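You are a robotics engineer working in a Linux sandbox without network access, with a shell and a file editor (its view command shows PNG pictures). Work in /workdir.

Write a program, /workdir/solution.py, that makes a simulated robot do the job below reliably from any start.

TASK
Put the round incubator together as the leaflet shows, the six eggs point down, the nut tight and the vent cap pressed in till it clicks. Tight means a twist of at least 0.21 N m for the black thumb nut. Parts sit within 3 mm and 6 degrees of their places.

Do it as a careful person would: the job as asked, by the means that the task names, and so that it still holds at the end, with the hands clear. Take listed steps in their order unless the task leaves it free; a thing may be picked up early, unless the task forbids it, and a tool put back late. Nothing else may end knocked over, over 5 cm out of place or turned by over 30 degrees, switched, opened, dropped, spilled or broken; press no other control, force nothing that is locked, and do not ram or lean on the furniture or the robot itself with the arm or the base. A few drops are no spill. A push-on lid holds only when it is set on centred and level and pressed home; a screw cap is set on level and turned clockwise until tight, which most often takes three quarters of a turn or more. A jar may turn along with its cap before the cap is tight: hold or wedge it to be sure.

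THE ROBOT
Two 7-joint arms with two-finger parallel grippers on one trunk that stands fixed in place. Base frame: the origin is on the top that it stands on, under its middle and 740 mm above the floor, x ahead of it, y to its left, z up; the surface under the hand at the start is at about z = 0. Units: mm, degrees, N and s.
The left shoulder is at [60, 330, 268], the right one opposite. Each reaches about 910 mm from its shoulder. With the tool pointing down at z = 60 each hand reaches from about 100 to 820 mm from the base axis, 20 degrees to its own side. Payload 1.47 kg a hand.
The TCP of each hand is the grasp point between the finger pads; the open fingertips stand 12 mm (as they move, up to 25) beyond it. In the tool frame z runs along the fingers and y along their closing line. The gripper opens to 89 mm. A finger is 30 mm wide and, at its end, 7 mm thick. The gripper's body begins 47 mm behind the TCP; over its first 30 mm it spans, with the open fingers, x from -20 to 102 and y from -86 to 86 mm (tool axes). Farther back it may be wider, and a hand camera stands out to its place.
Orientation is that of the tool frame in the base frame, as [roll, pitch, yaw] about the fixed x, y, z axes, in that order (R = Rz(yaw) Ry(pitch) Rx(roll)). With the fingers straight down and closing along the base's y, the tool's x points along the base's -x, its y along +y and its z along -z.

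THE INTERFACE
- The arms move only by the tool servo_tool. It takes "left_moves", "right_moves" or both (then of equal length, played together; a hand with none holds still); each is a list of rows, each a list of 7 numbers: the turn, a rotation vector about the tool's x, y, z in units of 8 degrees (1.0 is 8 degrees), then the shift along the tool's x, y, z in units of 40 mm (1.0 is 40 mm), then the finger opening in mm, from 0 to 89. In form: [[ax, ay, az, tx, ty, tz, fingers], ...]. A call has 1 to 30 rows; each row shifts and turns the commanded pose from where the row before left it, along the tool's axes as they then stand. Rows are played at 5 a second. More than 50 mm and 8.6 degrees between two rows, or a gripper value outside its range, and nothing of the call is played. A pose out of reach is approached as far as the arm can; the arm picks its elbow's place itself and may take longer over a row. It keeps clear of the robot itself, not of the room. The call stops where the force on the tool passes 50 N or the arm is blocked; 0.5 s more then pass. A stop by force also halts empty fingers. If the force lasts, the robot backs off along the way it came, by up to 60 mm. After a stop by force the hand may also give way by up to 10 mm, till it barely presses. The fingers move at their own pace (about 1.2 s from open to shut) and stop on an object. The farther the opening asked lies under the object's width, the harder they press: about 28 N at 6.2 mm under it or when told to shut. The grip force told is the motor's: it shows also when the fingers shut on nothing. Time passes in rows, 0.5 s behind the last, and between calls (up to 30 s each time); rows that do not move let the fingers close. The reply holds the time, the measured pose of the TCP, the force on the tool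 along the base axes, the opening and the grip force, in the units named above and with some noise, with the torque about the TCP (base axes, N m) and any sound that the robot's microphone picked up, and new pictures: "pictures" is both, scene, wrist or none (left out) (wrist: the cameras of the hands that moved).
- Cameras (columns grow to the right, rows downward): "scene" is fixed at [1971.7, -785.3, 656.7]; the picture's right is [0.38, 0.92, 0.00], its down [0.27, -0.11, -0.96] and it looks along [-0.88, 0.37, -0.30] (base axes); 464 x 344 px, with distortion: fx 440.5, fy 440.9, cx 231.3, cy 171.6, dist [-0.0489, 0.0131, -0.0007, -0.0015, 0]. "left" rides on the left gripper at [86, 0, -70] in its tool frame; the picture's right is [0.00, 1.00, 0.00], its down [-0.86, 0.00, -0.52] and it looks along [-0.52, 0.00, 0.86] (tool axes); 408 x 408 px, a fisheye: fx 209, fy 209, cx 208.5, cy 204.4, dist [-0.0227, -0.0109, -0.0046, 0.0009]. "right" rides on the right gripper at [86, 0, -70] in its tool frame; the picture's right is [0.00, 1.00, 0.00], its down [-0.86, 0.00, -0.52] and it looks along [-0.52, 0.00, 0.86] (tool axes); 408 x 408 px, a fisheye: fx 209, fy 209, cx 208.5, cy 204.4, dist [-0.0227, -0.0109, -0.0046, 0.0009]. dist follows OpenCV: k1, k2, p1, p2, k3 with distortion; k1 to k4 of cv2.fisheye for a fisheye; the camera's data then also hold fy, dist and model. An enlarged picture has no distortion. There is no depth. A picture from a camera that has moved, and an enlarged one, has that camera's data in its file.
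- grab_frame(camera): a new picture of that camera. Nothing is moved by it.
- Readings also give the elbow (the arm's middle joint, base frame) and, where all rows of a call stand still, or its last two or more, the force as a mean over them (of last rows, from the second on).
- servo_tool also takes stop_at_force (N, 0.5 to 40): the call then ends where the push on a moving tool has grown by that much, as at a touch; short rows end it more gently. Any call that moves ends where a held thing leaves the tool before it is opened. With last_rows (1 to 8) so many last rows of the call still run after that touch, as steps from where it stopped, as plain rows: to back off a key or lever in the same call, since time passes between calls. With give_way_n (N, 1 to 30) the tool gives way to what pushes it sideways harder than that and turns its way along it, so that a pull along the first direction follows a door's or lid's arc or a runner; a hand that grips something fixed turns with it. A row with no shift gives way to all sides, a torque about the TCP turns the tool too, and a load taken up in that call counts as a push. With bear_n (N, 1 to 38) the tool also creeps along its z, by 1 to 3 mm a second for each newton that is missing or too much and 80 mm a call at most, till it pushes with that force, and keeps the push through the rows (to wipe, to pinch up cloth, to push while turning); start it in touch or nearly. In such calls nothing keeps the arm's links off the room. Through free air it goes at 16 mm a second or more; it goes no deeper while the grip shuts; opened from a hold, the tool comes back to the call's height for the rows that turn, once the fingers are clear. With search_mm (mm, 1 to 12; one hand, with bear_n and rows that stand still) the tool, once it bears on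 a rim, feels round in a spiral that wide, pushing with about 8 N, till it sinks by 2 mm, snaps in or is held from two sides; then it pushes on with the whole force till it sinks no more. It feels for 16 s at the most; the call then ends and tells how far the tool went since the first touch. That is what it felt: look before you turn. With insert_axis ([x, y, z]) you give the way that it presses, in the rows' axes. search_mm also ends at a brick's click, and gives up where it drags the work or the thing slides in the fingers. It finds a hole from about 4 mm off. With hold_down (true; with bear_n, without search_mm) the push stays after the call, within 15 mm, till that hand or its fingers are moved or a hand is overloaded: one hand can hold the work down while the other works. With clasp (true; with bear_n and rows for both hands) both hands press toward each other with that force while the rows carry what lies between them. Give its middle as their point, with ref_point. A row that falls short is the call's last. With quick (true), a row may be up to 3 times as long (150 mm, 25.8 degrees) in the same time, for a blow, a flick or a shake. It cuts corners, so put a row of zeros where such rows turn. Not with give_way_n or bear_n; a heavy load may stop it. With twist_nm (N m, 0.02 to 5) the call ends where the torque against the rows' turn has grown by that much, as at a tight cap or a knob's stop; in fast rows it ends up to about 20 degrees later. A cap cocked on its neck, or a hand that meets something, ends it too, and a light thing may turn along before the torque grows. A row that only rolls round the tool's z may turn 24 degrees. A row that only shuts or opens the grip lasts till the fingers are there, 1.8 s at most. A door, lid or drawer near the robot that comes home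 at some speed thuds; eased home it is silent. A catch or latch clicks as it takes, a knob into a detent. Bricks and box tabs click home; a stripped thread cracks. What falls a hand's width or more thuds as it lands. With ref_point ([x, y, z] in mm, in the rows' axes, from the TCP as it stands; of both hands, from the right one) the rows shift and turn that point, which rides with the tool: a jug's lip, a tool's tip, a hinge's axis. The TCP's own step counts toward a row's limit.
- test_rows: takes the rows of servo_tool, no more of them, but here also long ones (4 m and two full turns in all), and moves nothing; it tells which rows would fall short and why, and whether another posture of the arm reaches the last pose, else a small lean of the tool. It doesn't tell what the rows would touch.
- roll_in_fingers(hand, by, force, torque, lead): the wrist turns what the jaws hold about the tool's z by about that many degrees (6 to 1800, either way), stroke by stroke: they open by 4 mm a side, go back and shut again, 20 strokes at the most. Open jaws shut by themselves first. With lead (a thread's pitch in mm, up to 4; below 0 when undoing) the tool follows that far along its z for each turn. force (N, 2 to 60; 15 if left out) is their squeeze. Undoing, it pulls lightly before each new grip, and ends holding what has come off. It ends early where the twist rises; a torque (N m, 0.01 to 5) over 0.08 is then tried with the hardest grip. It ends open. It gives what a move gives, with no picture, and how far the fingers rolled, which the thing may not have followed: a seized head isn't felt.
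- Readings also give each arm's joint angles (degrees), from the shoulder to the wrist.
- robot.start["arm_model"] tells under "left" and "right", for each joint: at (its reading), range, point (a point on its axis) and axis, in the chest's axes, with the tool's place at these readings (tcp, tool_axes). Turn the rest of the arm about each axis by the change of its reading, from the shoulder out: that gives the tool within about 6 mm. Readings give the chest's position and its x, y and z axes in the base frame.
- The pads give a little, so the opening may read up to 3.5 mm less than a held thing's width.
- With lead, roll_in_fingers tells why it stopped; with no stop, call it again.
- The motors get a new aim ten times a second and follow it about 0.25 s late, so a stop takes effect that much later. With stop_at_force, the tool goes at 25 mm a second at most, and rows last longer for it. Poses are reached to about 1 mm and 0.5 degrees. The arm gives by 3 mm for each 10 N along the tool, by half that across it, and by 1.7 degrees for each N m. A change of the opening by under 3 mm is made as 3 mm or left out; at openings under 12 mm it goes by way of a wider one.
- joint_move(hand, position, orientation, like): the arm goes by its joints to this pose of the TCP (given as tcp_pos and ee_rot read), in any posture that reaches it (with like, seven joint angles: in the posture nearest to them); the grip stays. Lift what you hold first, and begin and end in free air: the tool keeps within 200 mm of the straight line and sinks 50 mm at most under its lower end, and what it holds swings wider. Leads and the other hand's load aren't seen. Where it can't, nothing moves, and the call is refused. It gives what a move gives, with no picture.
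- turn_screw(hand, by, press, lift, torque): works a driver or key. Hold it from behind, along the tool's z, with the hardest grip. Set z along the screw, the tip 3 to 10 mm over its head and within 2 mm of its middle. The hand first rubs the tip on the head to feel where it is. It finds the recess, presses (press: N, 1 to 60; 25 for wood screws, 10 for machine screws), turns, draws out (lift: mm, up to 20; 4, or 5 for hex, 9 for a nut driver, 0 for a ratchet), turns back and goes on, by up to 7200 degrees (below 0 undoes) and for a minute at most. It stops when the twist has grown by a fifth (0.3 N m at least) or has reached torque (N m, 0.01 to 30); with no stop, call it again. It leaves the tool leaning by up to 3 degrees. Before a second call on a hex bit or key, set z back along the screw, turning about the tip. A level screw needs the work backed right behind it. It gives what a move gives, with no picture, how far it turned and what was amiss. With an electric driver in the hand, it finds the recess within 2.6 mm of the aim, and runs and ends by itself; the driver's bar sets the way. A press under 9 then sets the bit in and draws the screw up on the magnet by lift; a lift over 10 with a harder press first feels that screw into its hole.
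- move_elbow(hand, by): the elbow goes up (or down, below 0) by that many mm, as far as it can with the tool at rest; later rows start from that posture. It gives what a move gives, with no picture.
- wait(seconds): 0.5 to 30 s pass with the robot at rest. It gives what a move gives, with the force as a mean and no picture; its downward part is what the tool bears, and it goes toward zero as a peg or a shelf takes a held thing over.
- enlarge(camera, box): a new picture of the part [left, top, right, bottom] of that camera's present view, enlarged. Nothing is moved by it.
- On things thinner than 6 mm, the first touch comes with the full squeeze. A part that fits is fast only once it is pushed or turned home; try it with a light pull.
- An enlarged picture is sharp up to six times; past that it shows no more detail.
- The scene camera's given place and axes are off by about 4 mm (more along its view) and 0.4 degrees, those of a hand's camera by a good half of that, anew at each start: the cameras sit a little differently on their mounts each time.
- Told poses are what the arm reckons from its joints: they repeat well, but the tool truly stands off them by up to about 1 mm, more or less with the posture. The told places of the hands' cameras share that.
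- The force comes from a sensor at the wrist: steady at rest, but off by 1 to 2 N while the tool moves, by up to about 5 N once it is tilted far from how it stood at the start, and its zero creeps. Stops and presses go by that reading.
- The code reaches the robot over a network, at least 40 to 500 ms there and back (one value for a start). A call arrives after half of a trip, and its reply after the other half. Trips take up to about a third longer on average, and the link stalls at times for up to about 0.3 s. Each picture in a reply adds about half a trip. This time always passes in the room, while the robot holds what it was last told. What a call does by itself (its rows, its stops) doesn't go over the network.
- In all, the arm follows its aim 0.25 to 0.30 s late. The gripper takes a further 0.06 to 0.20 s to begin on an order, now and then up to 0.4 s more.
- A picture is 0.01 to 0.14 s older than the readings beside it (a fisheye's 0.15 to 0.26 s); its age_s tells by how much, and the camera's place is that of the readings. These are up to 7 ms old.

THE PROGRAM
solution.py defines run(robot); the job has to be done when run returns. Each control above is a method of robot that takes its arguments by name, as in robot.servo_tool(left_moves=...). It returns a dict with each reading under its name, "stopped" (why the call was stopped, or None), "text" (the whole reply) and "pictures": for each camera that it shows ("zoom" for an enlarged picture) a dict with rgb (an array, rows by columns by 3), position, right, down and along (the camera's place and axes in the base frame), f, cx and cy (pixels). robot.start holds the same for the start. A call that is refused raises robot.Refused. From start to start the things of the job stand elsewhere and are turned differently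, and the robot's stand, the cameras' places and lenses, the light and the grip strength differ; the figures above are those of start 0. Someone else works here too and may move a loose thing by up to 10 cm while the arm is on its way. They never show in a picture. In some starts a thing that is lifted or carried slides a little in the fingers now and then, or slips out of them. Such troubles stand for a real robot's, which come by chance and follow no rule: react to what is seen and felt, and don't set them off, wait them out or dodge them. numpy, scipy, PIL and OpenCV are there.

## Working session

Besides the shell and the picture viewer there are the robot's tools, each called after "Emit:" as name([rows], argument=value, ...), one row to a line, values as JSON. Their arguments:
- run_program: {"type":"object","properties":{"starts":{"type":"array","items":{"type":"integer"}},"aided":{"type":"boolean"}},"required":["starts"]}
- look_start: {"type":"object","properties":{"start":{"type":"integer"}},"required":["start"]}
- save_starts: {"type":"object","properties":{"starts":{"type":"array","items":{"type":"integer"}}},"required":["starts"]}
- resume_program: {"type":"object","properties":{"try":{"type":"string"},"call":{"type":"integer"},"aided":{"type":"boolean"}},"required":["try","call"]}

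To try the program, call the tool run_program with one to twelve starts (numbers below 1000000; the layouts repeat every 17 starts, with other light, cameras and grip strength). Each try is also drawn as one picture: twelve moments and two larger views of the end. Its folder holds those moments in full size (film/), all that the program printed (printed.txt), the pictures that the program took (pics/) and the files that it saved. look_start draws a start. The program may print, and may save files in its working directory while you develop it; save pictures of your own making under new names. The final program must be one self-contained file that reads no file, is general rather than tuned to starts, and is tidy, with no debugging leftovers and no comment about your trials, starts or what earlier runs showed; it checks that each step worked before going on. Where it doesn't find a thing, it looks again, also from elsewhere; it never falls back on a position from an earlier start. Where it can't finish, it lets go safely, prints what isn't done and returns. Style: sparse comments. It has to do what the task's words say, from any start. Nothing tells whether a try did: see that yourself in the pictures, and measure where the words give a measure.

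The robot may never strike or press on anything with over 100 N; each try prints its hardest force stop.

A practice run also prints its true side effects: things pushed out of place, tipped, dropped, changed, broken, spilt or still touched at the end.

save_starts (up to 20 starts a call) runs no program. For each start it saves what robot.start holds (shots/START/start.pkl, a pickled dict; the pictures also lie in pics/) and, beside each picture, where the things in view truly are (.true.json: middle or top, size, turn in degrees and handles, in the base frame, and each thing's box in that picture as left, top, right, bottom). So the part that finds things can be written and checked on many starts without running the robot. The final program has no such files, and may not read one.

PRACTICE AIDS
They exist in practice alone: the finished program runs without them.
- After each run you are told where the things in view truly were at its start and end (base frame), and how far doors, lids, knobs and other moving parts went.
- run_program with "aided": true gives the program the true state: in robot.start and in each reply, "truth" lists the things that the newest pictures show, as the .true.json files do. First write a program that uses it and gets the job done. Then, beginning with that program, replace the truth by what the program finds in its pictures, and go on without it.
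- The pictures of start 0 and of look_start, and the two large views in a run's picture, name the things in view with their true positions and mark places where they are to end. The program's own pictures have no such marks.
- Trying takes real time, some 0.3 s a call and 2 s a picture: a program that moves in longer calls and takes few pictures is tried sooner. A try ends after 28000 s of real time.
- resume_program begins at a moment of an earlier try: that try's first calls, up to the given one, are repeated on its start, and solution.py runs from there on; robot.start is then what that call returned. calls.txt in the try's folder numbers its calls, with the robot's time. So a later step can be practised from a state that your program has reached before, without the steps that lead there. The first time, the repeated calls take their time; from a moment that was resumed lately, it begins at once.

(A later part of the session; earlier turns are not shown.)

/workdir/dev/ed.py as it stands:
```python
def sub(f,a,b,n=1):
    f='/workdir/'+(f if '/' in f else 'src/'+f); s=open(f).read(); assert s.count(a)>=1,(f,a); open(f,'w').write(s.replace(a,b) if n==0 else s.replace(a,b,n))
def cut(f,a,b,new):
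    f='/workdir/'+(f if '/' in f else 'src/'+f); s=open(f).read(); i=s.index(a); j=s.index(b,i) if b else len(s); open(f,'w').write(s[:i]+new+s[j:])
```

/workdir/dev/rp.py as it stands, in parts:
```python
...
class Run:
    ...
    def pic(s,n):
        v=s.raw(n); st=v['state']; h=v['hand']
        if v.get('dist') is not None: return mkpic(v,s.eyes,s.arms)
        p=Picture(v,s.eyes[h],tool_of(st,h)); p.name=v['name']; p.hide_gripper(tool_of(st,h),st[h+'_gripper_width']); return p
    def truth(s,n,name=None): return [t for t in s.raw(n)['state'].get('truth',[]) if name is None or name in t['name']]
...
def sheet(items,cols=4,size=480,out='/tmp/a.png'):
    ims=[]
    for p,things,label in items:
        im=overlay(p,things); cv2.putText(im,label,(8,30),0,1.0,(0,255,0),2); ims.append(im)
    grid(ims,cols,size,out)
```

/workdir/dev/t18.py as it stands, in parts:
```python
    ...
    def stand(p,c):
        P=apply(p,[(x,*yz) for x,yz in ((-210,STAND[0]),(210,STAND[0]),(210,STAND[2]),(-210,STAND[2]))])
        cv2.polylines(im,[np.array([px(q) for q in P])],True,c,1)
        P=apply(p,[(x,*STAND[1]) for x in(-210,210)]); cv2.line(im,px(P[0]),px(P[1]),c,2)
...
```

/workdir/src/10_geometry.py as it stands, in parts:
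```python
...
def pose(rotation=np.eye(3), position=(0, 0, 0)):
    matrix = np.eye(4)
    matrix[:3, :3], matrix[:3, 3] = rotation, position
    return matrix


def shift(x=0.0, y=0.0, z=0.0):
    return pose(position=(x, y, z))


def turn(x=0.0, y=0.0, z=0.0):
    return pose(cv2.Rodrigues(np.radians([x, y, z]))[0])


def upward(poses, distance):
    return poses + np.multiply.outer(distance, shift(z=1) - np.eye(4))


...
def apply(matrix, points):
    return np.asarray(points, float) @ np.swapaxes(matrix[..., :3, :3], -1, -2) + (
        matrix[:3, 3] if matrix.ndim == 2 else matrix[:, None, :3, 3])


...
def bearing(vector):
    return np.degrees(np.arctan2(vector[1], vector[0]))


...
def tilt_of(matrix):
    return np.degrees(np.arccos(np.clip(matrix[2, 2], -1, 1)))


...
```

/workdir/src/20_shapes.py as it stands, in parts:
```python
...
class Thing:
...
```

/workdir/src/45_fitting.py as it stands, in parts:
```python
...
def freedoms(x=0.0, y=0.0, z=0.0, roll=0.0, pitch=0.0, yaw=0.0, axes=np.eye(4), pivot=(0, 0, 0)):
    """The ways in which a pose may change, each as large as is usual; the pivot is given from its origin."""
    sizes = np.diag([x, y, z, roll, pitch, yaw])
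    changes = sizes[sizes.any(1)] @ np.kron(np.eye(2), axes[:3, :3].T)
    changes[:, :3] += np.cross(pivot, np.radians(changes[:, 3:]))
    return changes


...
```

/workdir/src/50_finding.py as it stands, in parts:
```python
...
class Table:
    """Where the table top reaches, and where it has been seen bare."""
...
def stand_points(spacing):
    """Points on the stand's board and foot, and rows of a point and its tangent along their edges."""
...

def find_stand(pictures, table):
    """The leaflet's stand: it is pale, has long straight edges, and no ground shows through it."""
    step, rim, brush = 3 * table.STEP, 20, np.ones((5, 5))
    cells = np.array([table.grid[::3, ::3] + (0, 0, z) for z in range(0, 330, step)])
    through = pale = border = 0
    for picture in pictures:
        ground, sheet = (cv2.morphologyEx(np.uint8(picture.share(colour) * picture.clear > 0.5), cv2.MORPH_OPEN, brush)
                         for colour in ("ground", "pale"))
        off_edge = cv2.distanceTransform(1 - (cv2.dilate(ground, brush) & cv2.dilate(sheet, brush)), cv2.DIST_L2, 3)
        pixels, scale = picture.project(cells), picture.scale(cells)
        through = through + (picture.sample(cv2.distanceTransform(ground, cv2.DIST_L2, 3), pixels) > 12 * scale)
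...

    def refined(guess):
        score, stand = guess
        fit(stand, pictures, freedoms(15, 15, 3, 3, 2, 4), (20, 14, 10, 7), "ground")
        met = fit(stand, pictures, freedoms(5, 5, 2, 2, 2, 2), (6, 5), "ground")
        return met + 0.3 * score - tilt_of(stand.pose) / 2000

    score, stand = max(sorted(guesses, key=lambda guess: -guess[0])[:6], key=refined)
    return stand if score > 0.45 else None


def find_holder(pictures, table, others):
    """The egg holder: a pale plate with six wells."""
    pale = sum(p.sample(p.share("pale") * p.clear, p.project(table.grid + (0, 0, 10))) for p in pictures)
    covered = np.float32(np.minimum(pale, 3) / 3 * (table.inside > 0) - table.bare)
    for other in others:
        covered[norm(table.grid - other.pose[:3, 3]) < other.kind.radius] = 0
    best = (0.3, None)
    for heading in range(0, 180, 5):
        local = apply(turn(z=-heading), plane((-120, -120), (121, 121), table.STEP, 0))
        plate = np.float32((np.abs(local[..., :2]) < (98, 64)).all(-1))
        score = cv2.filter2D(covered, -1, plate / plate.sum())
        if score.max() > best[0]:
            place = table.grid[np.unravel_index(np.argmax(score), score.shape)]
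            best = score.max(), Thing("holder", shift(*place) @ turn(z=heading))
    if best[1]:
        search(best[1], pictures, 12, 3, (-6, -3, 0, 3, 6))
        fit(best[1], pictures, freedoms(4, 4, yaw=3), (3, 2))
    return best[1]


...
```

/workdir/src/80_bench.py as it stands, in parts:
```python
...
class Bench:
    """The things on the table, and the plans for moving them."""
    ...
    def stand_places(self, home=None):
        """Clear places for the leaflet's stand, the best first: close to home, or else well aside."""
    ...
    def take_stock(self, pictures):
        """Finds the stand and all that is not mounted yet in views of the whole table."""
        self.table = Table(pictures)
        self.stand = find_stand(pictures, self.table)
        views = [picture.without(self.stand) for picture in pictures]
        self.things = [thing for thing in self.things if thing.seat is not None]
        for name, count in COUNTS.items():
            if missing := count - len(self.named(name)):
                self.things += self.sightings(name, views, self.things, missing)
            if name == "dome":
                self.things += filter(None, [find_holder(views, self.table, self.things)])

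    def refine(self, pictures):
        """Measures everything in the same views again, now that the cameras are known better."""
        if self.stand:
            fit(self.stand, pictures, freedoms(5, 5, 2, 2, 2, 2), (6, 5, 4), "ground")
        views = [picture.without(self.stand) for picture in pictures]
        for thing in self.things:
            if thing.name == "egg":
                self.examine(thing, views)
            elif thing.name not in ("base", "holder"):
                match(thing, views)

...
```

Emit:
run_program(starts=[1,6], aided=true)

```text
start 1: the program ran to its end; ended at 121 s after 71 calls; force stops 0; side effects: none; picture: runs/047_start1/film.png
truly, at the start (base frame, mm): round incubator base middle [474.0, 48.0, 46.0], turned 180.0 degrees; water pot middle [687.0, 176.0, 13.0], turned -77.0 degrees; water pot middle [605.0, -39.0, 13.0], turned -179.0 degrees; water pot middle [618.0, 110.0, 13.0], turned 161.0 degrees; egg carousel middle [796.0, -38.0, 17.0], turned 121.0 degrees; hatching egg middle [648.0, -46.0, 21.0], turned -64.0 degrees; hatching egg middle [97.0, 103.0, 27.0], turned 49.0 degrees; hatching egg middle [151.0, 216.0, 27.0], turned 109.0 degrees; hatching egg middle [311.0, 156.0, 32.0], turned 176.0 degrees; hatching egg middle [415.0, 266.0, 27.0], turned -23.0 degrees; hatching egg middle [297.0, 225.0, 27.0], turned -80.0 degrees; clear dome middle [277.0, -36.0, 48.0], turned -150.0 degrees; black thumb nut middle [713.0, 355.0, 9.0], turned 148.0 degrees; vent cap middle [810.0, 127.0, 13.0], turned 0.0 degrees; hatching egg holder middle [242.0, 132.0, 13.0], turned 174.0 degrees
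truly, at the end (base frame, mm): round incubator base middle [474.0, 48.0, 46.0], turned 180.0 degrees; water pot middle [687.0, 176.0, 13.0], turned -77.0 degrees; water pot middle [605.0, -39.0, 13.0], turned -179.0 degrees; water pot middle [618.0, 110.0, 13.0], turned 161.0 degrees; egg carousel middle [796.0, -38.0, 17.0], turned 121.0 degrees; hatching egg middle [648.0, -46.0, 21.0], turned -64.0 degrees; hatching egg middle [97.0, 103.0, 27.0], turned 49.0 degrees; hatching egg middle [151.0, 216.0, 27.0], turned 109.0 degrees; hatching egg middle [311.0, 156.0, 32.0], turned 176.0 degrees; hatching egg middle [415.0, 266.0, 27.0], turned -23.0 degrees; hatching egg middle [297.0, 225.0, 27.0], turned -80.0 degrees; clear dome middle [277.0, -36.0, 48.0], turned -150.0 degrees; black thumb nut middle [713.0, 355.0, 9.0], turned 148.0 degrees; vent cap middle [810.0, 127.0, 13.0], turned 0.0 degrees
no way to move the leaflet's stand was found
no way to move the leaflet's stand was found
no way to move the leaflet's stand was found
no way to move the leaflet's stand was found
Not done: free the parts under the leaflet's stand; put the pots in; put the carousel on; put the nut on; tighten the nut; put the eggs in; put the dome on; put the cap in; press the cap home

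start 6: the program ran to its end; ended at 843 s after 442 calls; force stops 0; side effects: none; picture: runs/047_start6/film.png
truly, at the start (base frame, mm): round incubator base middle [435.0, 85.0, 46.0], turned -172.0 degrees; water pot middle [595.0, 241.0, 13.0], turned 170.0 degrees; water pot middle [502.0, -127.0, 13.0], turned 63.0 degrees; water pot middle [898.0, 190.0, 13.0], turned -161.0 degrees; egg carousel middle [654.0, -11.0, 17.0], turned 179.0 degrees; hatching egg middle [412.0, -94.0, 27.0], turned 115.0 degrees; hatching egg middle [171.0, 58.0, 31.0], turned 179.0 degrees; hatching egg middle [350.0, 323.0, 27.0], turned -56.0 degrees; hatching egg middle [238.0, 123.0, 31.0], turned 179.0 degrees; hatching egg middle [177.0, 303.0, 27.0], turned -39.0 degrees; hatching egg middle [256.0, 319.0, 27.0], turned -48.0 degrees; clear dome middle [210.0, -90.0, 48.0], turned -180.0 degrees; black thumb nut middle [781.0, 136.0, 9.0], turned -108.0 degrees; vent cap middle [669.0, 275.0, 13.0], turned 100.0 degrees; hatching egg holder middle [172.0, 91.0, 13.0], turned 179.0 degrees
truly, at the end (base frame, mm): round incubator base middle [435.0, 85.0, 46.0], turned -172.0 degrees; egg carousel middle [436.0, 76.0, 59.0], turned -173.0 degrees; hatching egg middle [414.0, 23.0, 73.0], turned 123.0 degrees; hatching egg middle [494.0, 83.0, 73.0], turned -144.0 degrees; hatching egg middle [458.0, 129.0, 73.0], turned -34.0 degrees; hatching egg middle [379.0, 69.0, 73.0], turned -173.0 degrees; hatching egg middle [471.0, 31.0, 73.0], turned 13.0 degrees; hatching egg middle [400.0, 123.0, 73.0], turned 6.0 degrees; clear dome middle [436.0, 77.0, 96.0], turned 172.0 degrees; black thumb nut middle [436.0, 77.0, 85.0], turned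 -144.0 degrees; vent cap middle [436.0, 77.0, 146.0], turned 78.0 degrees
the pot is not where it was expected
[ 0.    0.   -0.1  -0.09 -0.03  0.13  0.18  0.31  0.23  0.35  0.4 ]
no way to move the leaflet's stand was found
no way to move the leaflet's stand was found
no way to move the leaflet's stand was found
no way to move the leaflet's stand was found
Not done: put the leaflet's stand back
```

```bash
cd /workdir; cut -c1-330 runs/047_start1/log.txt | head -30; echo; grep -E "STAND|stock|refined|!!|leaflet|PLAN|servo_tool|calib" runs/047_start6/log.txt | cut -c1-420 | head -70
```

```text
  54.6 #41 stock [('base', [473.0, 42.0], 0), ('carousel', [796.0, -35.0], 0), ('dome', [276.0, -34.0], 0), ('holder', [242.0, 134.0], 0), ('pot', [606.0, -36.0], 0), ('pot', [618.0, 113.0], 0), ('pot', [684.0, 175.0], 0), ('cap', [809.0, 130.0], 0), ('nut', [711.0, 357.0], 0), ('egg', [414.0, 268.0], 0), ('egg', [296.0, 227.0],
  80.2 #54 calibrate right [0.79 0.79 0.79] [-1.06 -0.52 -0.95 -0.21  0.07  0.03] [473.5  38.9   0. ] tilt 0.0 yaw 90.1
 103.9 #69 calibrate left [0.8 0.8 0.8] [ 2.67  0.02 -2.08 -0.09  0.06 -0.08] [474.8  40.8   0. ] tilt 0.0 yaw 90.3
 103.9 #69 refined [('base', [475.0, 41.0], 0), ('carousel', [797.0, -37.0], 0), ('dome', [276.0, -36.0], 0), ('holder', [242.0, 134.0], 0), ('pot', [606.0, -38.0], 0), ('pot', [618.0, 111.0], 0), ('pot', [685.0, 174.0], 0), ('cap', [811.0, 129.0], 0), ('nut', [712.0, 355.0], 0), ('egg', [416.0, 267.0], 0), ('egg', [297.0, 225.0
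 103.9 #69 STAND 0 [ 798.4 -245.    26.1] tilt 5.6 yaw 134.5 None
 103.9 #69 !! move_stand no way to move the leaflet's stand was found
 103.9 #69 STAND 0 [ 798.4 -245.    26.1] tilt 5.6 yaw 134.5 None
 103.9 #69 !! move_stand no way to move the leaflet's stand was found
 103.9 #69 STAND 0 [ 798.4 -245.    26.1] tilt 5.6 yaw 134.5 None
 103.9 #69 !! move_stand no way to move the leaflet's stand was found
 103.9 #69 STAND 0 [ 798.4 -245.    26.1] tilt 5.6 yaw 134.5 None
 103.9 #69 !! move_stand no way to move the leaflet's stand was found
 120.5 #71 END real 133

  45.2 #41 stock [('base', [439.0, 77.0], 0), ('carousel', [657.0, -10.0], 0), ('dome', [214.0, -93.0], 0), ('holder', [173.0, 90.0], 0), ('pot', [503.0, -129.0], 0), ('pot', [599.0, 242.0], 0), ('cap', [676.0, 278.0], 0), ('nut', [786.0, 139.0], 0), ('egg', [259.0, 321.0], 0), ('egg', [179.0, 305.0], 0), ('egg', [354.0, 326.0], 0), ('egg', [414.0, -94.0], 0), ('egg', [172.0, 57.0], 0), ('egg', [240.0, 123.0], 0)] [8
  69.2 #54 calibrate right [0.82 0.82 0.82] [-0.85 -0.77  2.9   0.08  0.11  0.03] [436.4  77.1   0. ] tilt 0.0 yaw 97.6
  90.5 #69 calibrate left [0.83 0.41 0.83] [-2.68  0.77  6.11 -0.17 -0.31 -0.02] [434.8  76.9   0. ] tilt 0.0 yaw 97.7
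  90.5 #69 refined [('base', [435.0, 77.0], 0), ('carousel', [655.0, -10.0], 0), ('dome', [210.0, -89.0], 0), ('holder', [173.0, 90.0], 0), ('pot', [502.0, -126.0], 0), ('pot', [594.0, 241.0], 0), ('cap', [669.0, 277.0], 0), ('nut', [782.0, 137.0], 0), ('egg', [256.0, 320.0], 0), ('egg', [177.0, 304.0], 0), ('egg', [350.0, 324.0], 0), ('egg', [413.0, -93.0], 0), ('egg', [167.0, 58.0], 9), ('egg', [233.0, 123.0], 9)] 
  90.5 #69 STAND 151 [842.3  21.8  20. ] tilt 9.0 yaw 46.2 ('right', array([ -0.,  53., 265.]), 48, '[ 882.3 -218.2    0. ] tilt 0.0 yaw 46.2')
 122.8 #77       truth leaflet [892.0, -201.0, 169.0] tilt 10 yaw 46.0
 125.9 #78       truth leaflet [881.0, -219.0, 150.0] tilt 1 yaw 46.0
 128.2 #79     servo_tool {'stop_at_force': 3} stopped: stopped in row 8 (right hand): touch heard: None
 128.2 #79       truth leaflet [883.0, -220.0, 133.0] tilt 0 yaw 46.0
 172.8 #120 stock [('base', [435.0, 77.0], 0), ('carousel', [655.0, -10.0], 0), ('dome', [211.0, -89.0], 0), ('holder', [170.0, 92.0], 0), ('pot', [502.0, -126.0], 0), ('pot', [895.0, 189.0], 0), ('pot', [592.0, 240.0], 0), ('cap', [669.0, 277.0], 0), ('nut', [782.0, 137.0], 0), ('egg', [413.0, -94.0], 0), ('egg', [350.0, 324.0], 0), ('egg', [257.0, 319.0], 0), ('egg', [177.0, 304.0], 0), ('egg', [171.0, 59.0], 0), (
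 172.8 #120 PLAN pot right [ 501.9 -126.3    0. ] tilt 0.0 yaw 0.0 lean 0 heading 30 -> [393.7  45.1  13.5] tilt 0.0 yaw 7.7 final
 207.1 #137     servo_tool {'stop_at_force': 4.5} stopped: stopped in row 7 (right hand): touch heard: None
 209.7 #140 PLAN pot left [591.9 240.4   0. ] tilt 0.0 yaw 0.0 lean 0 heading -15 -> [484.7  57.5  13.5] tilt 0.0 yaw -7.4 final
 240.8 #158     servo_tool {'stop_at_force': 4.5} stopped: stopped in row 7 (left hand): touch heard: None
 243.4 #161 PLAN pot left [894.7 188.9   0. ] tilt 0.0 yaw 0.0 lean 60 heading -15 -> [660. 160.   0.] tilt 0.0 yaw -15.0 relay
 253.1 #166 !! take the pot is not where it was expected
 261.8 #171 PLAN pot left [825.1 253.8   0. ] tilt 0.0 yaw 0.0 lean 24 heading 0 -> [429.7 129.2  13.5] tilt 0.0 yaw -68.3 final
 291.1 #188     servo_tool {'stop_at_force': 4.5} stopped: stopped in row 6 (left hand): touch heard: None
 293.4 #191 PLAN carousel left [654.9  -9.9   0. ] tilt 0.0 yaw -0.4 lean 12 heading -30 -> [434.2  77.3  42. ] tilt 0.0 yaw 7.7 final
 329.3 #209     servo_tool {'stop_at_force': 4.5} stopped: stopped in row 13 (left hand): touch heard: None
 332.2 #212 PLAN nut left [781.6 137.1   0. ] tilt 0.0 yaw 0.0 lean 24 heading -15 -> [434.3  76.7  82. ] tilt 0.0 yaw -22.1 final
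 361.3 #230     servo_tool {'stop_at_force': 4.5} stopped: stopped in row 7 (left hand): touch heard: None
 561.8 #257 PLAN egg right [412.6 -93.9   0. ] tilt 0.0 yaw 0.0 lean 0 heading 30 -> [413.8  23.2  46. ] tilt 0.0 yaw 7.4 final
 587.9 #275     servo_tool {'stop_at_force': 3} stopped: stopped in row 8 (right hand): touch heard: None
 590.3 #278 PLAN egg left [237.9 123.    0. ] tilt 0.0 yaw 0.0 lean 0 heading -45 -> [378.9  69.   46. ] tilt 0.0 yaw 7.4 final
 619.8 #297     servo_tool {'stop_at_force': 3} stopped: stopped in row 8 (left hand): touch heard: None
 622.4 #300 PLAN egg left [350.2 324.    0. ] tilt 0.0 yaw 0.0 lean 0 heading 0 -> [456.8 130.   46. ] tilt 0.0 yaw 22.5 final
 651.4 #318     servo_tool {'stop_at_force': 3} stopped: stopped in row 8 (left hand): touch heard: None
 654.0 #321 PLAN egg left [170.6  58.6   0. ] tilt 0.0 yaw 0.0 lean 0 heading -75 -> [492.2  83.6  46. ] tilt 0.0 yaw 37.5 final
 684.9 #338     servo_tool {'stop_at_force': 3} stopped: stopped in row 8 (left hand): touch heard: None
 687.5 #341 PLAN egg left [256.5 319.4   0. ] tilt 0.0 yaw 0.0 lean 12 heading 0 -> [399.2 122.5  46. ] tilt 0.0 yaw 52.5 final
 714.9 #359     servo_tool {'stop_at_force': 3} stopped: stopped in row 7 (left hand): touch heard: None
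 717.3 #362 PLAN egg right [177.3 304.    0. ] tilt 0.0 yaw 0.0 lean 24 heading -30 -> [470.5  30.3  46. ] tilt 0.0 yaw 52.5 final
 753.0 #382     servo_tool {'stop_at_force': 3} stopped: stopped in row 8 (right hand): touch heard: None
 755.7 #385 PLAN dome right [210.6 -89.1   0. ] tilt 0.0 yaw 0.0 lean 0 heading 60 -> [436.3  76.3  48. ] tilt 0.0 yaw -7.6 final
 787.4 #403     servo_tool {'stop_at_force': 4.5} stopped: stopped in row 7 (right hand): touch heard: None
 790.0 #406 PLAN cap left [668.8 276.6   0. ] tilt 0.0 yaw 0.0 lean 0 heading 0 -> [436.6  76.4 135. ] tilt 0.0 yaw -22.6 final
 822.1 #425     servo_tool {'stop_at_force': 4.5} stopped: stopped in row 7 (left hand): touch heard: None
 831.3 #434     servo_tool {'stop_at_force': 4} stopped: stopped in row 6 (left hand): touch heard: None
 837.7 #439     servo_tool {} stopped: None heard: snap
 839.0 #440 STAND 49 [ 881.9 -217.8    2. ] tilt 2.0 yaw -133.9 None
 839.0 #440 !! move_stand no way to move the leaflet's stand was found
 839.0 #440 STAND 49 [ 881.9 -217.8    2. ] tilt 2.0 yaw -133.9 None
 839.0 #440 !! move_stand no way to move the leaflet's stand was found
 839.0 #440 STAND 49 [ 881.9 -217.8    2. ] tilt 2.0 yaw -133.9 None
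 839.0 #440 !! move_stand no way to move the leaflet's stand was found
 839.0 #440 STAND 49 [ 881.9 -217.8    2. ] tilt 2.0 yaw -133.9 None
 839.0 #440 !! move_stand no way to move the leaflet's stand was found
```

View /workdir/runs/047_start6/film.png

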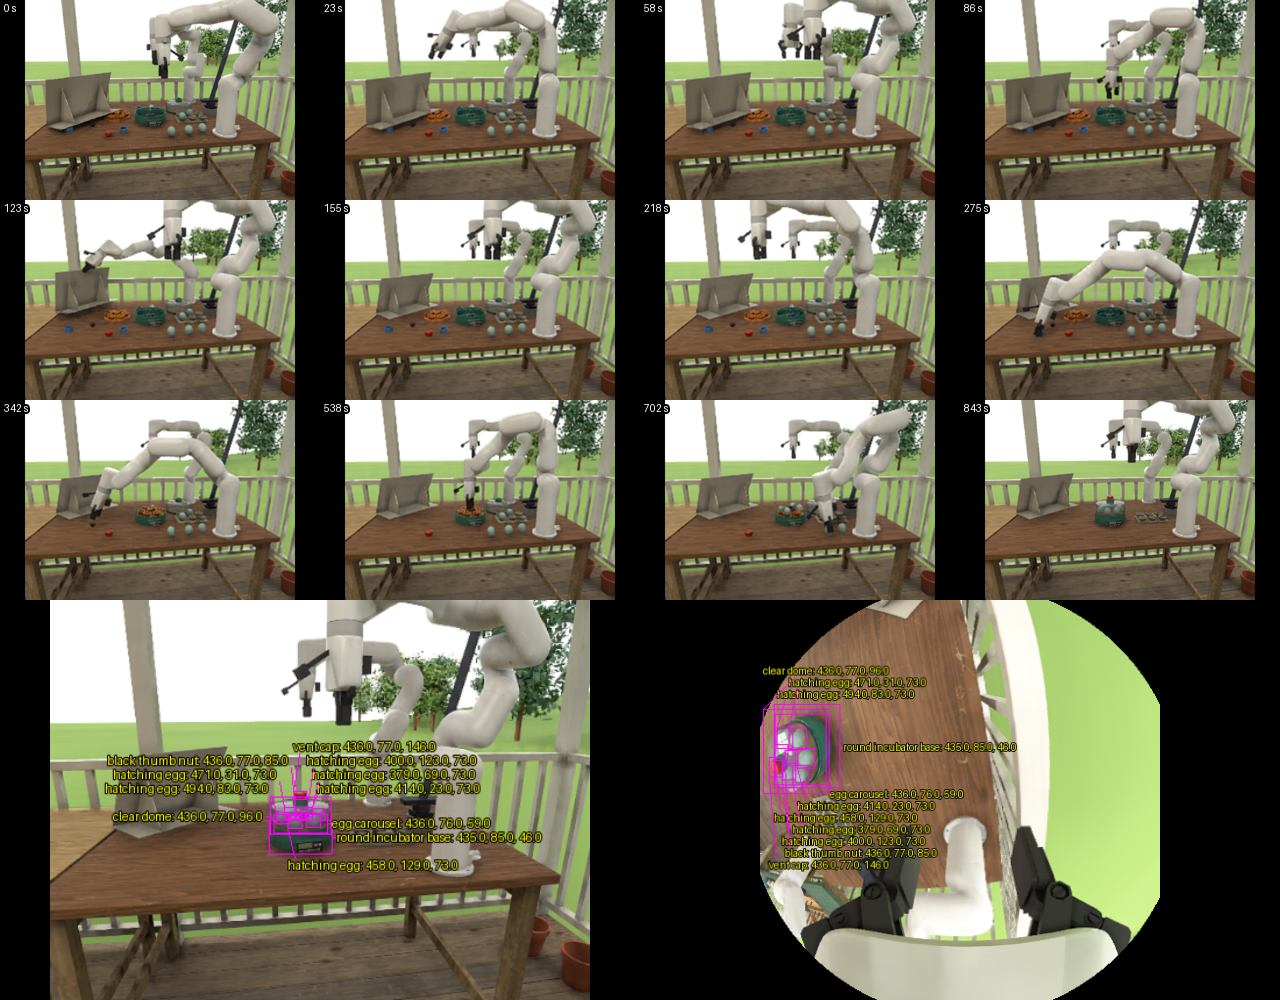

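```bash
cd /workdir/dev; cat rp.py a6.py; cat ../src/40_pictures.py
```

```text
"""replay helpers for runs with dbg logging"""
from pics import *
import re,sys
class Run:
    def __init__(s,d):
        s.d=d if d.startswith('/') else '/workdir/runs/'+d
        s.start=pickle.load(open(s.d+'/start.pkl','rb')); s.arms={h:Arm(s.start['arm_model'][h],s.start) for h in HANDS}
        s.eyes={h:Eye() for h in('left','right','scene')}; s.log=open(s.d+'/log.txt').read()
        for h,m in re.findall(r'calibrate (\w+) [\d.]+ \[([^\]]*)\]',s.log): s.eyes[h].mount=np.array(m.split(),float)
        s.nums=sorted(int(f[-8:-4]) for f in glob.glob(s.d+'/p[0-9]*.pkl'))
        for n in s.nums[:12]:
            p=s.pic(n)
            if p.wide: p.learn_cast()
    def raw(s,n): return pickle.load(open(f'{s.d}/p{n:04d}.pkl','rb'))
    def pic(s,n):
        v=s.raw(n); st=v['state']; h=v['hand']
        if v.get('dist') is not None: return mkpic(v,s.eyes,s.arms)
        p=Picture(v,s.eyes[h],tool_of(st,h)); p.name=v['name']; p.hide_gripper(tool_of(st,h),st[h+'_gripper_width']); return p
    def truth(s,n,name=None): return [t for t in s.raw(n)['state'].get('truth',[]) if name is None or name in t['name']]
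def ctx(R,n):
    c=pickle.load(open(f'{R.d}/c{n:04d}.pkl','rb')); c['things']=[Thing(a,b,s) for a,b,s in c['things']]; return c
def cases(R):
    out=[]
    for f in sorted(glob.glob(R.d+'/c[0-9]*.pkl')):
        n=int(f[-8:-4]); c=ctx(R,n); c['n']=n; out.append(c)
    return out
NAMES={v:k for k,v in SHORT.items()}
def true_thing(R,n,name,near):
    L=[t for t in R.truth(n) if t['name']==NAMES[name]]
    if not L: return None
    t=min(L,key=lambda t:norm(np.array(t['centre'])-near[:3,3])); c=np.array(t['centre'],float)
    h={'pot':12.5,'egg':27.2,'carousel':17,'nut':9,'dome':47.5,'cap':13,'base':46}[name]
    if name=='base': return Thing(name,shift(*(c[:2]-polar(8,t['yaw']-90)[:2]))@turn(z=t['yaw']-90)),t
    return Thing(name,shift(*c)@turn(z=t['yaw'])@shift(z=-h)),t
def sheet(items,cols=4,size=480,out='/tmp/a.png'):
    ims=[]
    for p,things,label in items:
        im=overlay(p,things); cv2.putText(im,label,(8,30),0,1.0,(0,255,0),2); ims.append(im)
    grid(ims,cols,size,out)
from rp import *
items=[]
def cpic(R,c):
    p=R.pic(c['n']); p.eye=Eye(c['mount'],p.eye.casts); t=min([x for x in c['things'] if x.name==c['name']],key=lambda x:norm(x.pose[:3,3]-c['pose'][:3,3]))
    b=Bench(None); b.things=c['things']; t.pose=c['pose']; p.blockers=b.blockers(t); return p,t
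if __name__=='__main__':
  for d,ns in (('020_start0',(101,139,192,200,215,224,246,283,311,320,430,437)),):
    R=Run(d)
    for n in ns:
        if n==101: p=R.pic(102); t=Thing('base',shift(369.2,-61.8)@turn(z=-90.3)); c=dict(name='base',why='cal')
        else: c=ctx(R,n); c['n']=n; p,t=cpic(R,c)
        m=fit(t,[p],freedoms(2,2,1,yaw=1),(3,2,1.5,1,.7))
        items.append((p,[t],f"{d[-1]} {n} {c['name']} {m:.2f}"))
  sheet(items,4,500)

# ---------------------------------------------------------------- pictures

WOOD = np.array([0.30, -0.31])      # the table's log(red / green) and log(blue / green) in neutral light


@dataclass
class Eye:
    """What has been learnt about one camera."""
    mount: np.ndarray = field(default_factory=lambda: np.zeros(6))
    casts: list = field(default_factory=list)


def ramp(value, none, full):
    return np.clip((value - none) / (full - none), 0, 1)


class Lens:
    """Where a camera stands and how it projects."""

    def __init__(self, data, eye, tool):
        self.data, self.eye, self.tool = data, eye, tool
        self.told = pose(np.array([data["right"], data["down"], data["along"]]).T, data["position"])

    def frame(self, mount=None):
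        mount = self.eye.mount if mount is None else mount
        return nudged(self.told, (np.reshape(mount, (2, 3)) @ self.tool[:3, :3].T).ravel())

    def project(self, points, mount=None):
        data = self.data
        x, y, z = np.moveaxis(apply(inverse(self.frame(mount)), points), -1, 0)
        off_axis = np.maximum(np.hypot(x, y), 1e-6)
        angle = np.arctan2(off_axis, z)
        if data.get("model") == "fisheye":
            angle = np.minimum(angle, 1.4)
            radius = angle * np.polyval([*data["dist"][::-1], 1], angle ** 2)
        else:
            radius = np.tan(np.minimum(angle, 1.2))
            if data.get("dist") is not None:
                radius = radius * np.polyval([*data["dist"][1::-1], 1], np.minimum(radius, 1) ** 2)
        scale = radius / off_axis
        return np.stack([data["cx"] + data["f"] * x * scale, data["cy"] + data.get("fy", data["f"]) * y * scale], -1)

    def scale(self, points):
        """Pixels to the millimetre."""
        return self.data["f"] / norm(points - self.told[:3, 3])


class Picture(Lens):
    def __init__(self, data, eye, tool):
        super().__init__(data, eye, tool)
        rgb = data["rgb"].astype(np.float32)
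        self.wide = data.get("dist") is not None
        self.image = cv2.GaussianBlur(rgb, (0, 0), 0.8)
        red, green, blue = cv2.split(np.log(cv2.GaussianBlur(rgb, (0, 0), 1.0 if self.wide else 1.8) + 4))
        self.chroma, self.light = np.dstack([red - green, blue - green]), green
        self.clear = np.ones(green.shape, np.uint8)
        if data.get("model") == "fisheye":
            rows, columns = np.indices(green.shape)
            self.clear[np.hypot(columns - data["cx"], rows - data["cy"]) > 218] = 0
        self.shares, self.slopes = {}, {}
        self.blockers = ()          # solids that may stand between the camera and what is looked for

    def hide(self, points, margin=0):
        """Marks the picture of a convex body as not to be used."""
        ahead = points[apply(inverse(self.told), points)[:, 2] > 5]
        if len(ahead) > 2:
            hull = cv2.convexHull(np.round(self.project(ahead)).astype(np.int32))
            cv2.fillConvexPoly(self.clear, hull, 0)
            cv2.polylines(self.clear, [hull], True, 0, 1 + 2 * int(margin * self.scale(ahead).mean()))

    def hide_balls(self, balls):
        for ball in balls[norm(balls[:, :3] - self.told[:3, 3]) > balls[:, 3] + 5]:
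            self.hide(ball[:3] + ball[3] * SPHERE)

    def hide_gripper(self, tool, opening):
        tip, half = fingertip(opening), opening / 2
        for side in (-1, 1):
            for x, y, z in ((15, 7.5, (0, 22, 45)), (8, 13.5, (11, 25, 45))):
                self.hide(apply(tool, list(product((-x, x), (side * half, side * (half + y)), tip - np.array(z)))), 1.2)
        self.hide_balls(placed(gripper_balls(opening), tool)[gripper_balls(opening)[:, 3] > 6])
        self.hide(apply(tool, list(product((0, 22), np.linspace(-42, 42, 7), (-47, -58, -70)))), 1)

    def hide_solids(self, solids):
        for x, y, _, radius, bottom, top, _ in solids:
            self.hide(np.vstack([polar(radius, np.arange(0, 360, 30), z) + (x, y, 0) for z in (bottom, top)]))

    def without(self, stand):
        """The same picture with the leaflet's stand hidden."""
        other = copy(self)
        other.clear = self.clear.copy()
        across = np.linspace(-STAND_HALF_WIDTH, STAND_HALF_WIDTH, 7)
        for end, sides in product(STAND[1:], zip(across, across[1:])) if stand else ():
            other.hide(apply(stand.pose, [(x, *yz) for x in sides for yz in np.linspace(STAND[0], end, 5)]), 3)
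        return other

    def sample(self, image, pixels):
        rows = pixels.astype(np.float32).reshape((-1,) + pixels.shape[-2:])
        values = cv2.remap(image.astype(np.float32, copy=False), rows, None, cv2.INTER_LINEAR)
        return values.reshape(pixels.shape[:-1] + image.shape[2:])

    def edge_strength(self, pixels, normals, colour=None, spread=1):
        """How sharply the picture, or its share of a colour, changes along the normals; 0 where it is hidden."""
        if (colour, spread) not in self.slopes:
            image = self.image if colour is None else 100 * cv2.GaussianBlur(self.share(colour), (0, 0), 1.2)[..., None]
            down, right = np.gradient(image, axis=(0, 1))
            slopes = np.dstack([(right * right).sum(2), 2 * (right * down).sum(2), (down * down).sum(2)])
            self.slopes[colour, spread] = cv2.blur(slopes, (spread, spread))
        slopes = self.sample(self.slopes[colour, spread] * self.clear[..., None], pixels)
        x, y = normals[..., 0], normals[..., 1]
        return np.sqrt(np.abs(slopes[..., 0] * x * x + slopes[..., 1] * x * y + slopes[..., 2] * y * y))

    def learn_cast(self):
        """Notes how the table's colour comes out in this camera."""
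        pixels = self.project(plane((100, -300), (800, 300), 10, 0))
        chroma = self.sample(self.chroma, pixels)[self.sample(self.clear, pixels) > 0]
        wood = chroma[norm(chroma - WOOD) < 0.2]
        if len(wood) > 400:
            self.eye.casts.append(np.median(wood, 0) - WOOD)

    def share(self, colour):
        """How well each pixel fits a colour, from 0 to 1."""
        if colour not in self.shares:
            u, v = np.moveaxis(self.chroma - (np.median(self.eye.casts, 0) if self.eye.casts else 0), -1, 0)
            wood = ramp(u, 0.11, 0.17) * ramp(v, -0.08, -0.15) * ramp(v, -0.6, -0.5) * ramp(u + v, 0.24, 0.16)
            lit = self.light[(wood > 0.5) & (self.clear > 0)]
            light = self.light - (np.median(lit) if len(lit) > 500 else 4.5)
            neutral = ramp(np.abs(u), 0.18, 0.1) * ramp(np.abs(v + 0.04), 0.26, 0.18)
            self.shares = {name: share.astype(np.float32) for name, share in {
                "wood": wood,
                "table": wood * ramp(u, 0.19, 0.24),
                "ground": np.maximum(wood, ramp(u, -0.04, -0.1) * ramp(v, -0.25, -0.35) * ramp(v - u, 0, -0.1)),
                "blue": ramp(v - 0.3 * u, 0.1, 0.22) * ramp(u, 0, -0.1) * ramp(v, 0.04, 0.12),
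                "teal": ramp(u, -0.16, -0.32) * ramp(v, 0.12, 0.04) * ramp(v - u, 0, 0.12),
                "orange": ramp(v, -0.46, -0.62) * ramp(u, 0.2, 0.3),
                "red": ramp(u + v, 0.16, 0.32) * ramp(u, 0.2, 0.3),
                "egg": ramp(u, -0.04, -0.11) * ramp(u, -0.36, -0.28) * ramp(np.abs(v + 0.02), 0.2, 0.13)
                * ramp(light, -0.35, -0.1),
                "black": ramp(u - v, 0.4, 0.2) * ramp(np.abs(u), 0.25, 0.15) * ramp(v, 0.25, 0.15)
                * ramp(light, 0.25, 0),
                "pale": neutral * ramp(light, -0.5, -0.2),
            }.items()}
        return self.shares[colour]


SPHERE = np.vstack([polar(np.cos(e), np.arange(0, 360, 45), np.sin(e)) for e in np.linspace(-1.2, 1.2, 5)])


def plane(low, high, step, z):
    x, y = np.meshgrid(np.arange(low[0], high[0], step), np.arange(low[1], high[1], step), indexing="ij")
    return np.dstack([x, y, np.full(x.shape, z)]).astype(float)


def disc(radius):
    size = np.arange(-np.ceil(radius), np.ceil(radius) + 1)
    return ramp(np.hypot(*np.meshgrid(size, size)), radius + 0.5, radius - 0.5).astype(np.float32)


def band(inner, outer):
    kernel = disc(outer)
    if inner > 0:
        kernel -= np.pad(disc(inner), (len(kernel) - len(disc(inner))) // 2)
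    return kernel / kernel.sum()
```

```bash
cd /workdir/dev; cat > t19.py <<'E'
from rp import *
R=Run('047_start6')
N=[n for n in R.nums if 80<n<=120]; P=[R.pic(n) for n in N]
tb=Table(P)
_f=fit
def fit(t,p,*a,**k):
    m=_f(t,p,*a,**k); print(round(m,2),t.pose[:3,3],round(tilt_of(t.pose),1),round(bearing(t.pose[:,0]))); return m
st=find_stand(P,tb); print(st.pose)
g=Thing('stand',shift(882,-218)@turn(z=46)); fit(g,P,freedoms(5,5,2,2,2,2),(6,5),'ground')
sheet([(p,[st],p.name) for p in P[2:5]+P[8:11]]+[(p,[g],p.name) for p in P[2:5]+P[8:11]],6,330)
R=Run('047_start1')
N=[n for n in R.nums if n<=41]; P=[R.pic(n) for n in N]
b=Bench(type('R',(),dict(arms=R.arms))); b.take_stock(P); print(b.stand.pose)
print([(t.name,t.pose[:2,3].round().tolist()) for t in b.things]); print(len(b.stand_places()))
print([t for n in N for t in R.truth(n,'leaf')][:1])
E
python t19.py; grep refined ../runs/047_start1/log.txt
```

```text
[[   0.69    0.35    0.63  846.59]
 [   0.72   -0.35   -0.6  -184.7 ]
 [   0.01    0.87   -0.5    88.58]
 [   0.      0.      0.      1.  ]]
0.44 [ 882.95 -218.13    2.3 ] 0.3 46
[[  -0.7    -0.71    0.05  797.86]
 [   0.71   -0.7     0.09 -242.85]
 [  -0.02    0.1     0.99   24.29]
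 [   0.      0.      0.      1.  ]]
[('base', [473.0, 42.0]), ('carousel', [796.0, -35.0]), ('dome', [276.0, -34.0]), ('holder', [242.0, 134.0]), ('pot', [606.0, -36.0]), ('pot', [618.0, 113.0]), ('pot', [684.0, 175.0]), ('cap', [809.0, 130.0]), ('nut', [711.0, 357.0]), ('egg', [414.0, 268.0]), ('egg', [296.0, 227.0]), ('egg', [96.0, 105.0]), ('egg', [310.0, 158.0]), ('egg', [151.0, 218.0]), ('egg', [645.0, -47.0])]
0
[{'name': 'leaflet', 'centre': [797.0, -259.0, 147.0], 'size': [420.0, 193.0, 265.0], 'yaw': 135.0, 'tilt': 5, 'foot_top_z': [-3.0, 297.0]}]
 103.9 #69 refined [('base', [475.0, 41.0], 0), ('carousel', [797.0, -37.0], 0), ('dome', [276.0, -36.0], 0), ('holder', [242.0, 134.0], 0), ('pot', [606.0, -38.0], 0), ('pot', [618.0, 111.0], 0), ('pot', [685.0, 174.0], 0), ('cap', [811.0, 129.0], 0), ('nut', [712.0, 355.0], 0), ('egg', [416.0, 267.0], 0), ('egg', [297.0, 225.0], 0), ('egg', [97.0, 103.0], 0), ('egg', [309.0, 158.0], 8), ('egg', [151.0, 216.0], 0), ('egg', [633.0, -68.0], 84)] [ 798.4 -245.    26.1] tilt 5.6 yaw 134.5
```

View /tmp/a.png

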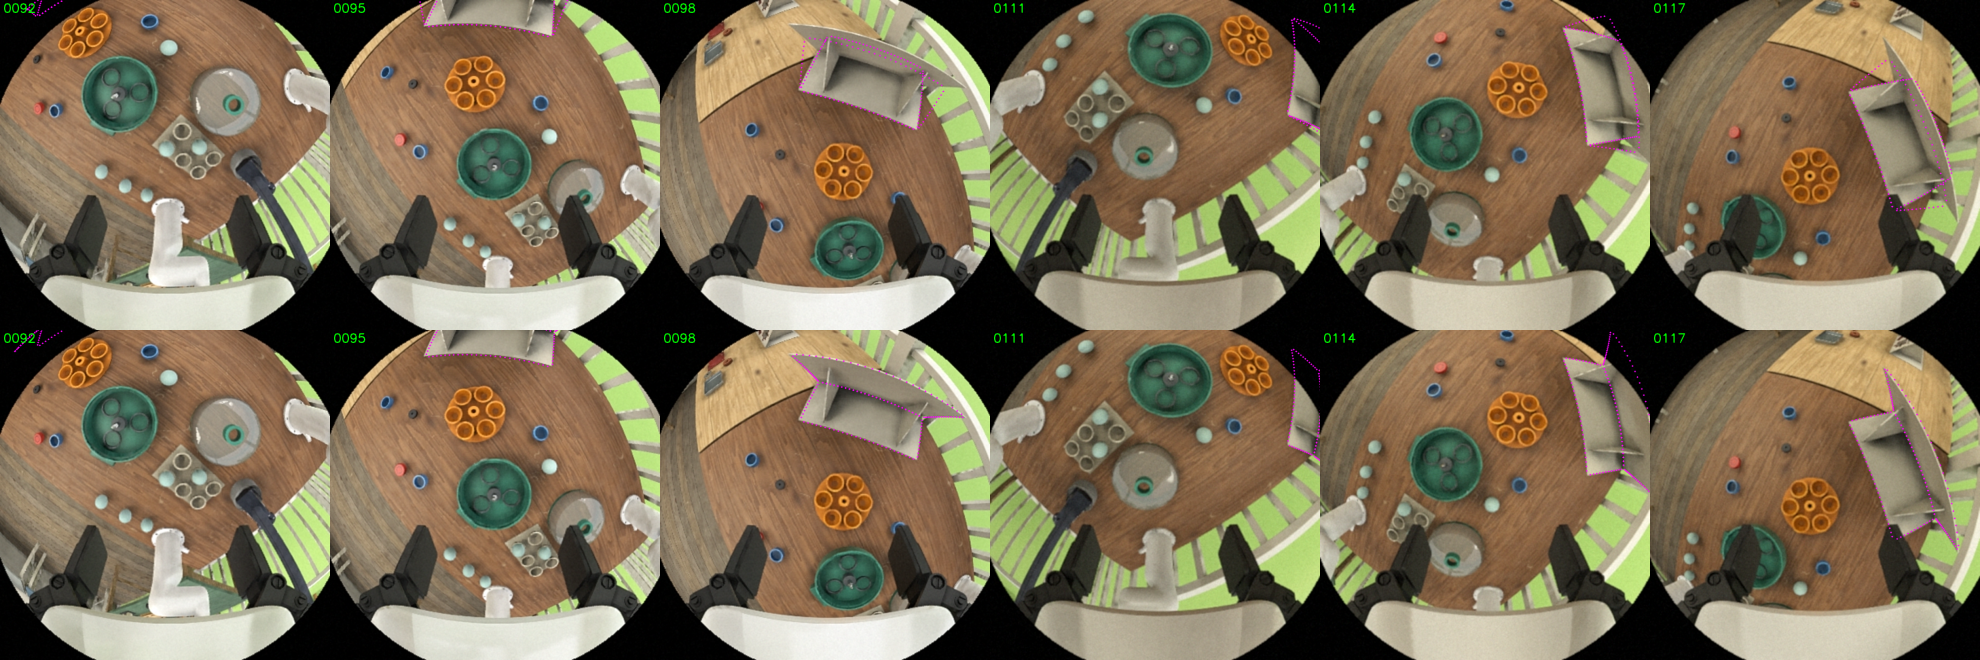

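```bash
cd /workdir; python - <<'E'
import sys; sys.path.insert(0,'dev')
from ed import *
sub('50_finding.py','''def find_stand(pictures, table):
    """The leaflet's stand: it is pale, has long straight edges, and no ground shows through it."""
''','''def fit_stand(stand, pictures):
    """Fits the stand with its lowest corner on the table; gives the share of its edges that are met."""
    for reaches in ((7, 6), (6, 5), (5,)):
        stand.pose = upward(stand.pose, -apply(stand.pose, stand_points(50)[0])[:, 2].min())
        met = fit(stand, pictures, freedoms(5, 5, 0, 2, 2, 2), reaches, "ground")
    return met


def find_stand(pictures, table, last=None):
    """The leaflet's stand: it is pale, has long straight edges, and no ground shows through it."""
''')
cut('50_finding.py','    def refined(guess):','def find_holder','''    def refined(guess):
        score, stand = guess
        fit(stand, pictures, freedoms(15, 15, 3, 3, 2, 4), (20, 14, 10, 7), "ground")
        m = fit_stand(stand, pictures); print('   ', round(score,2), round(m,2), stand.pose[:3,3], round(tilt_of(stand.pose),1), round(bearing(stand.pose[:,0])))
        return m + 0.3 * score - tilt_of(stand.pose) / 2000

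    guesses = sorted(guesses, key=lambda guess: -guess[0])[:6]
    score, stand = max(guesses + [(guesses[0][0] + 0.1, copy(last))] * bool(last), key=refined)
    return stand if score > 0.45 else None


''')
sub('80_bench.py','find_stand(pictures, self.table)','find_stand(pictures, self.table, self.stand)')
sub('80_bench.py','''            fit(self.stand, pictures, freedoms(5, 5, 2, 2, 2, 2), (6, 5, 4), "ground")''','''            fit_stand(self.stand, pictures)''')
E
cd dev; cat > t19.py <<'E'
from rp import *
R=Run('047_start6')
N=[n for n in R.nums if 80<n<=120]; P=[R.pic(n) for n in N]
tb=Table(P)
st=find_stand(P,tb,Thing('stand',shift(882,-218)@turn(z=46))); print(st.pose)
R=Run('047_start1')
N=[n for n in R.nums if n<=41]; P=[R.pic(n) for n in N]
st=find_stand(P,Table(P)); print(st.pose, apply(st.pose,(0,0,132.5)))
print([t for n in N for t in R.truth(n,'leaf')][:1])
E
python t19.py
```

```text
    0.72 0.42 [ 883.89 -219.11   -0.4 ] 0.5 46
    0.69 0.51 [ 846.56 -184.7    88.65] 120.0 46
    0.66 0.42 [ 883.89 -219.11   -0.4 ] 0.5 46
    0.66 0.44 [529.64 381.28  90.05] 63.8 -179
    0.6 0.42 [ 883.94 -219.15   -0.54] 0.5 46
    0.6 0.42 [ 883.89 -219.12   -0.41] 0.5 46
    0.82 0.42 [ 883.89 -219.11   -0.41] 0.5 46
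[[   0.7    -0.72    0.01  883.89]
 [   0.72    0.7    -0.01 -219.11]
 [   0.      0.01    1.     -0.41]
 [   0.      0.      0.      1.  ]]
    0.72 0.38 [ 798.55 -241.61   13.47] 6.0 135
    0.72 0.35 [ 801.43 -243.15    7.39] 5.1 135
    0.7 0.38 [ 836.34 -282.58   11.98] 4.3 136
    0.68 0.35 [ 797.97 -246.01   20.34] 6.1 -44
    0.65 0.3 [ 888.8  -334.7    11.77] 7.1 135
    0.64 0.45 [ 794.62 -244.51   18.43] 7.9 -45
[[   0.71    0.7    -0.07  794.62]
 [  -0.7     0.7    -0.12 -244.51]
 [  -0.04    0.13    0.99   18.43]
 [   0.      0.      0.      1.  ]] [ 785.85 -260.38  149.68]
[{'name': 'leaflet', 'centre': [797.0, -259.0, 147.0], 'size': [420.0, 193.0, 265.0], 'yaw': 135.0, 'tilt': 5, 'foot_top_z': [-3.0, 297.0]}]
```

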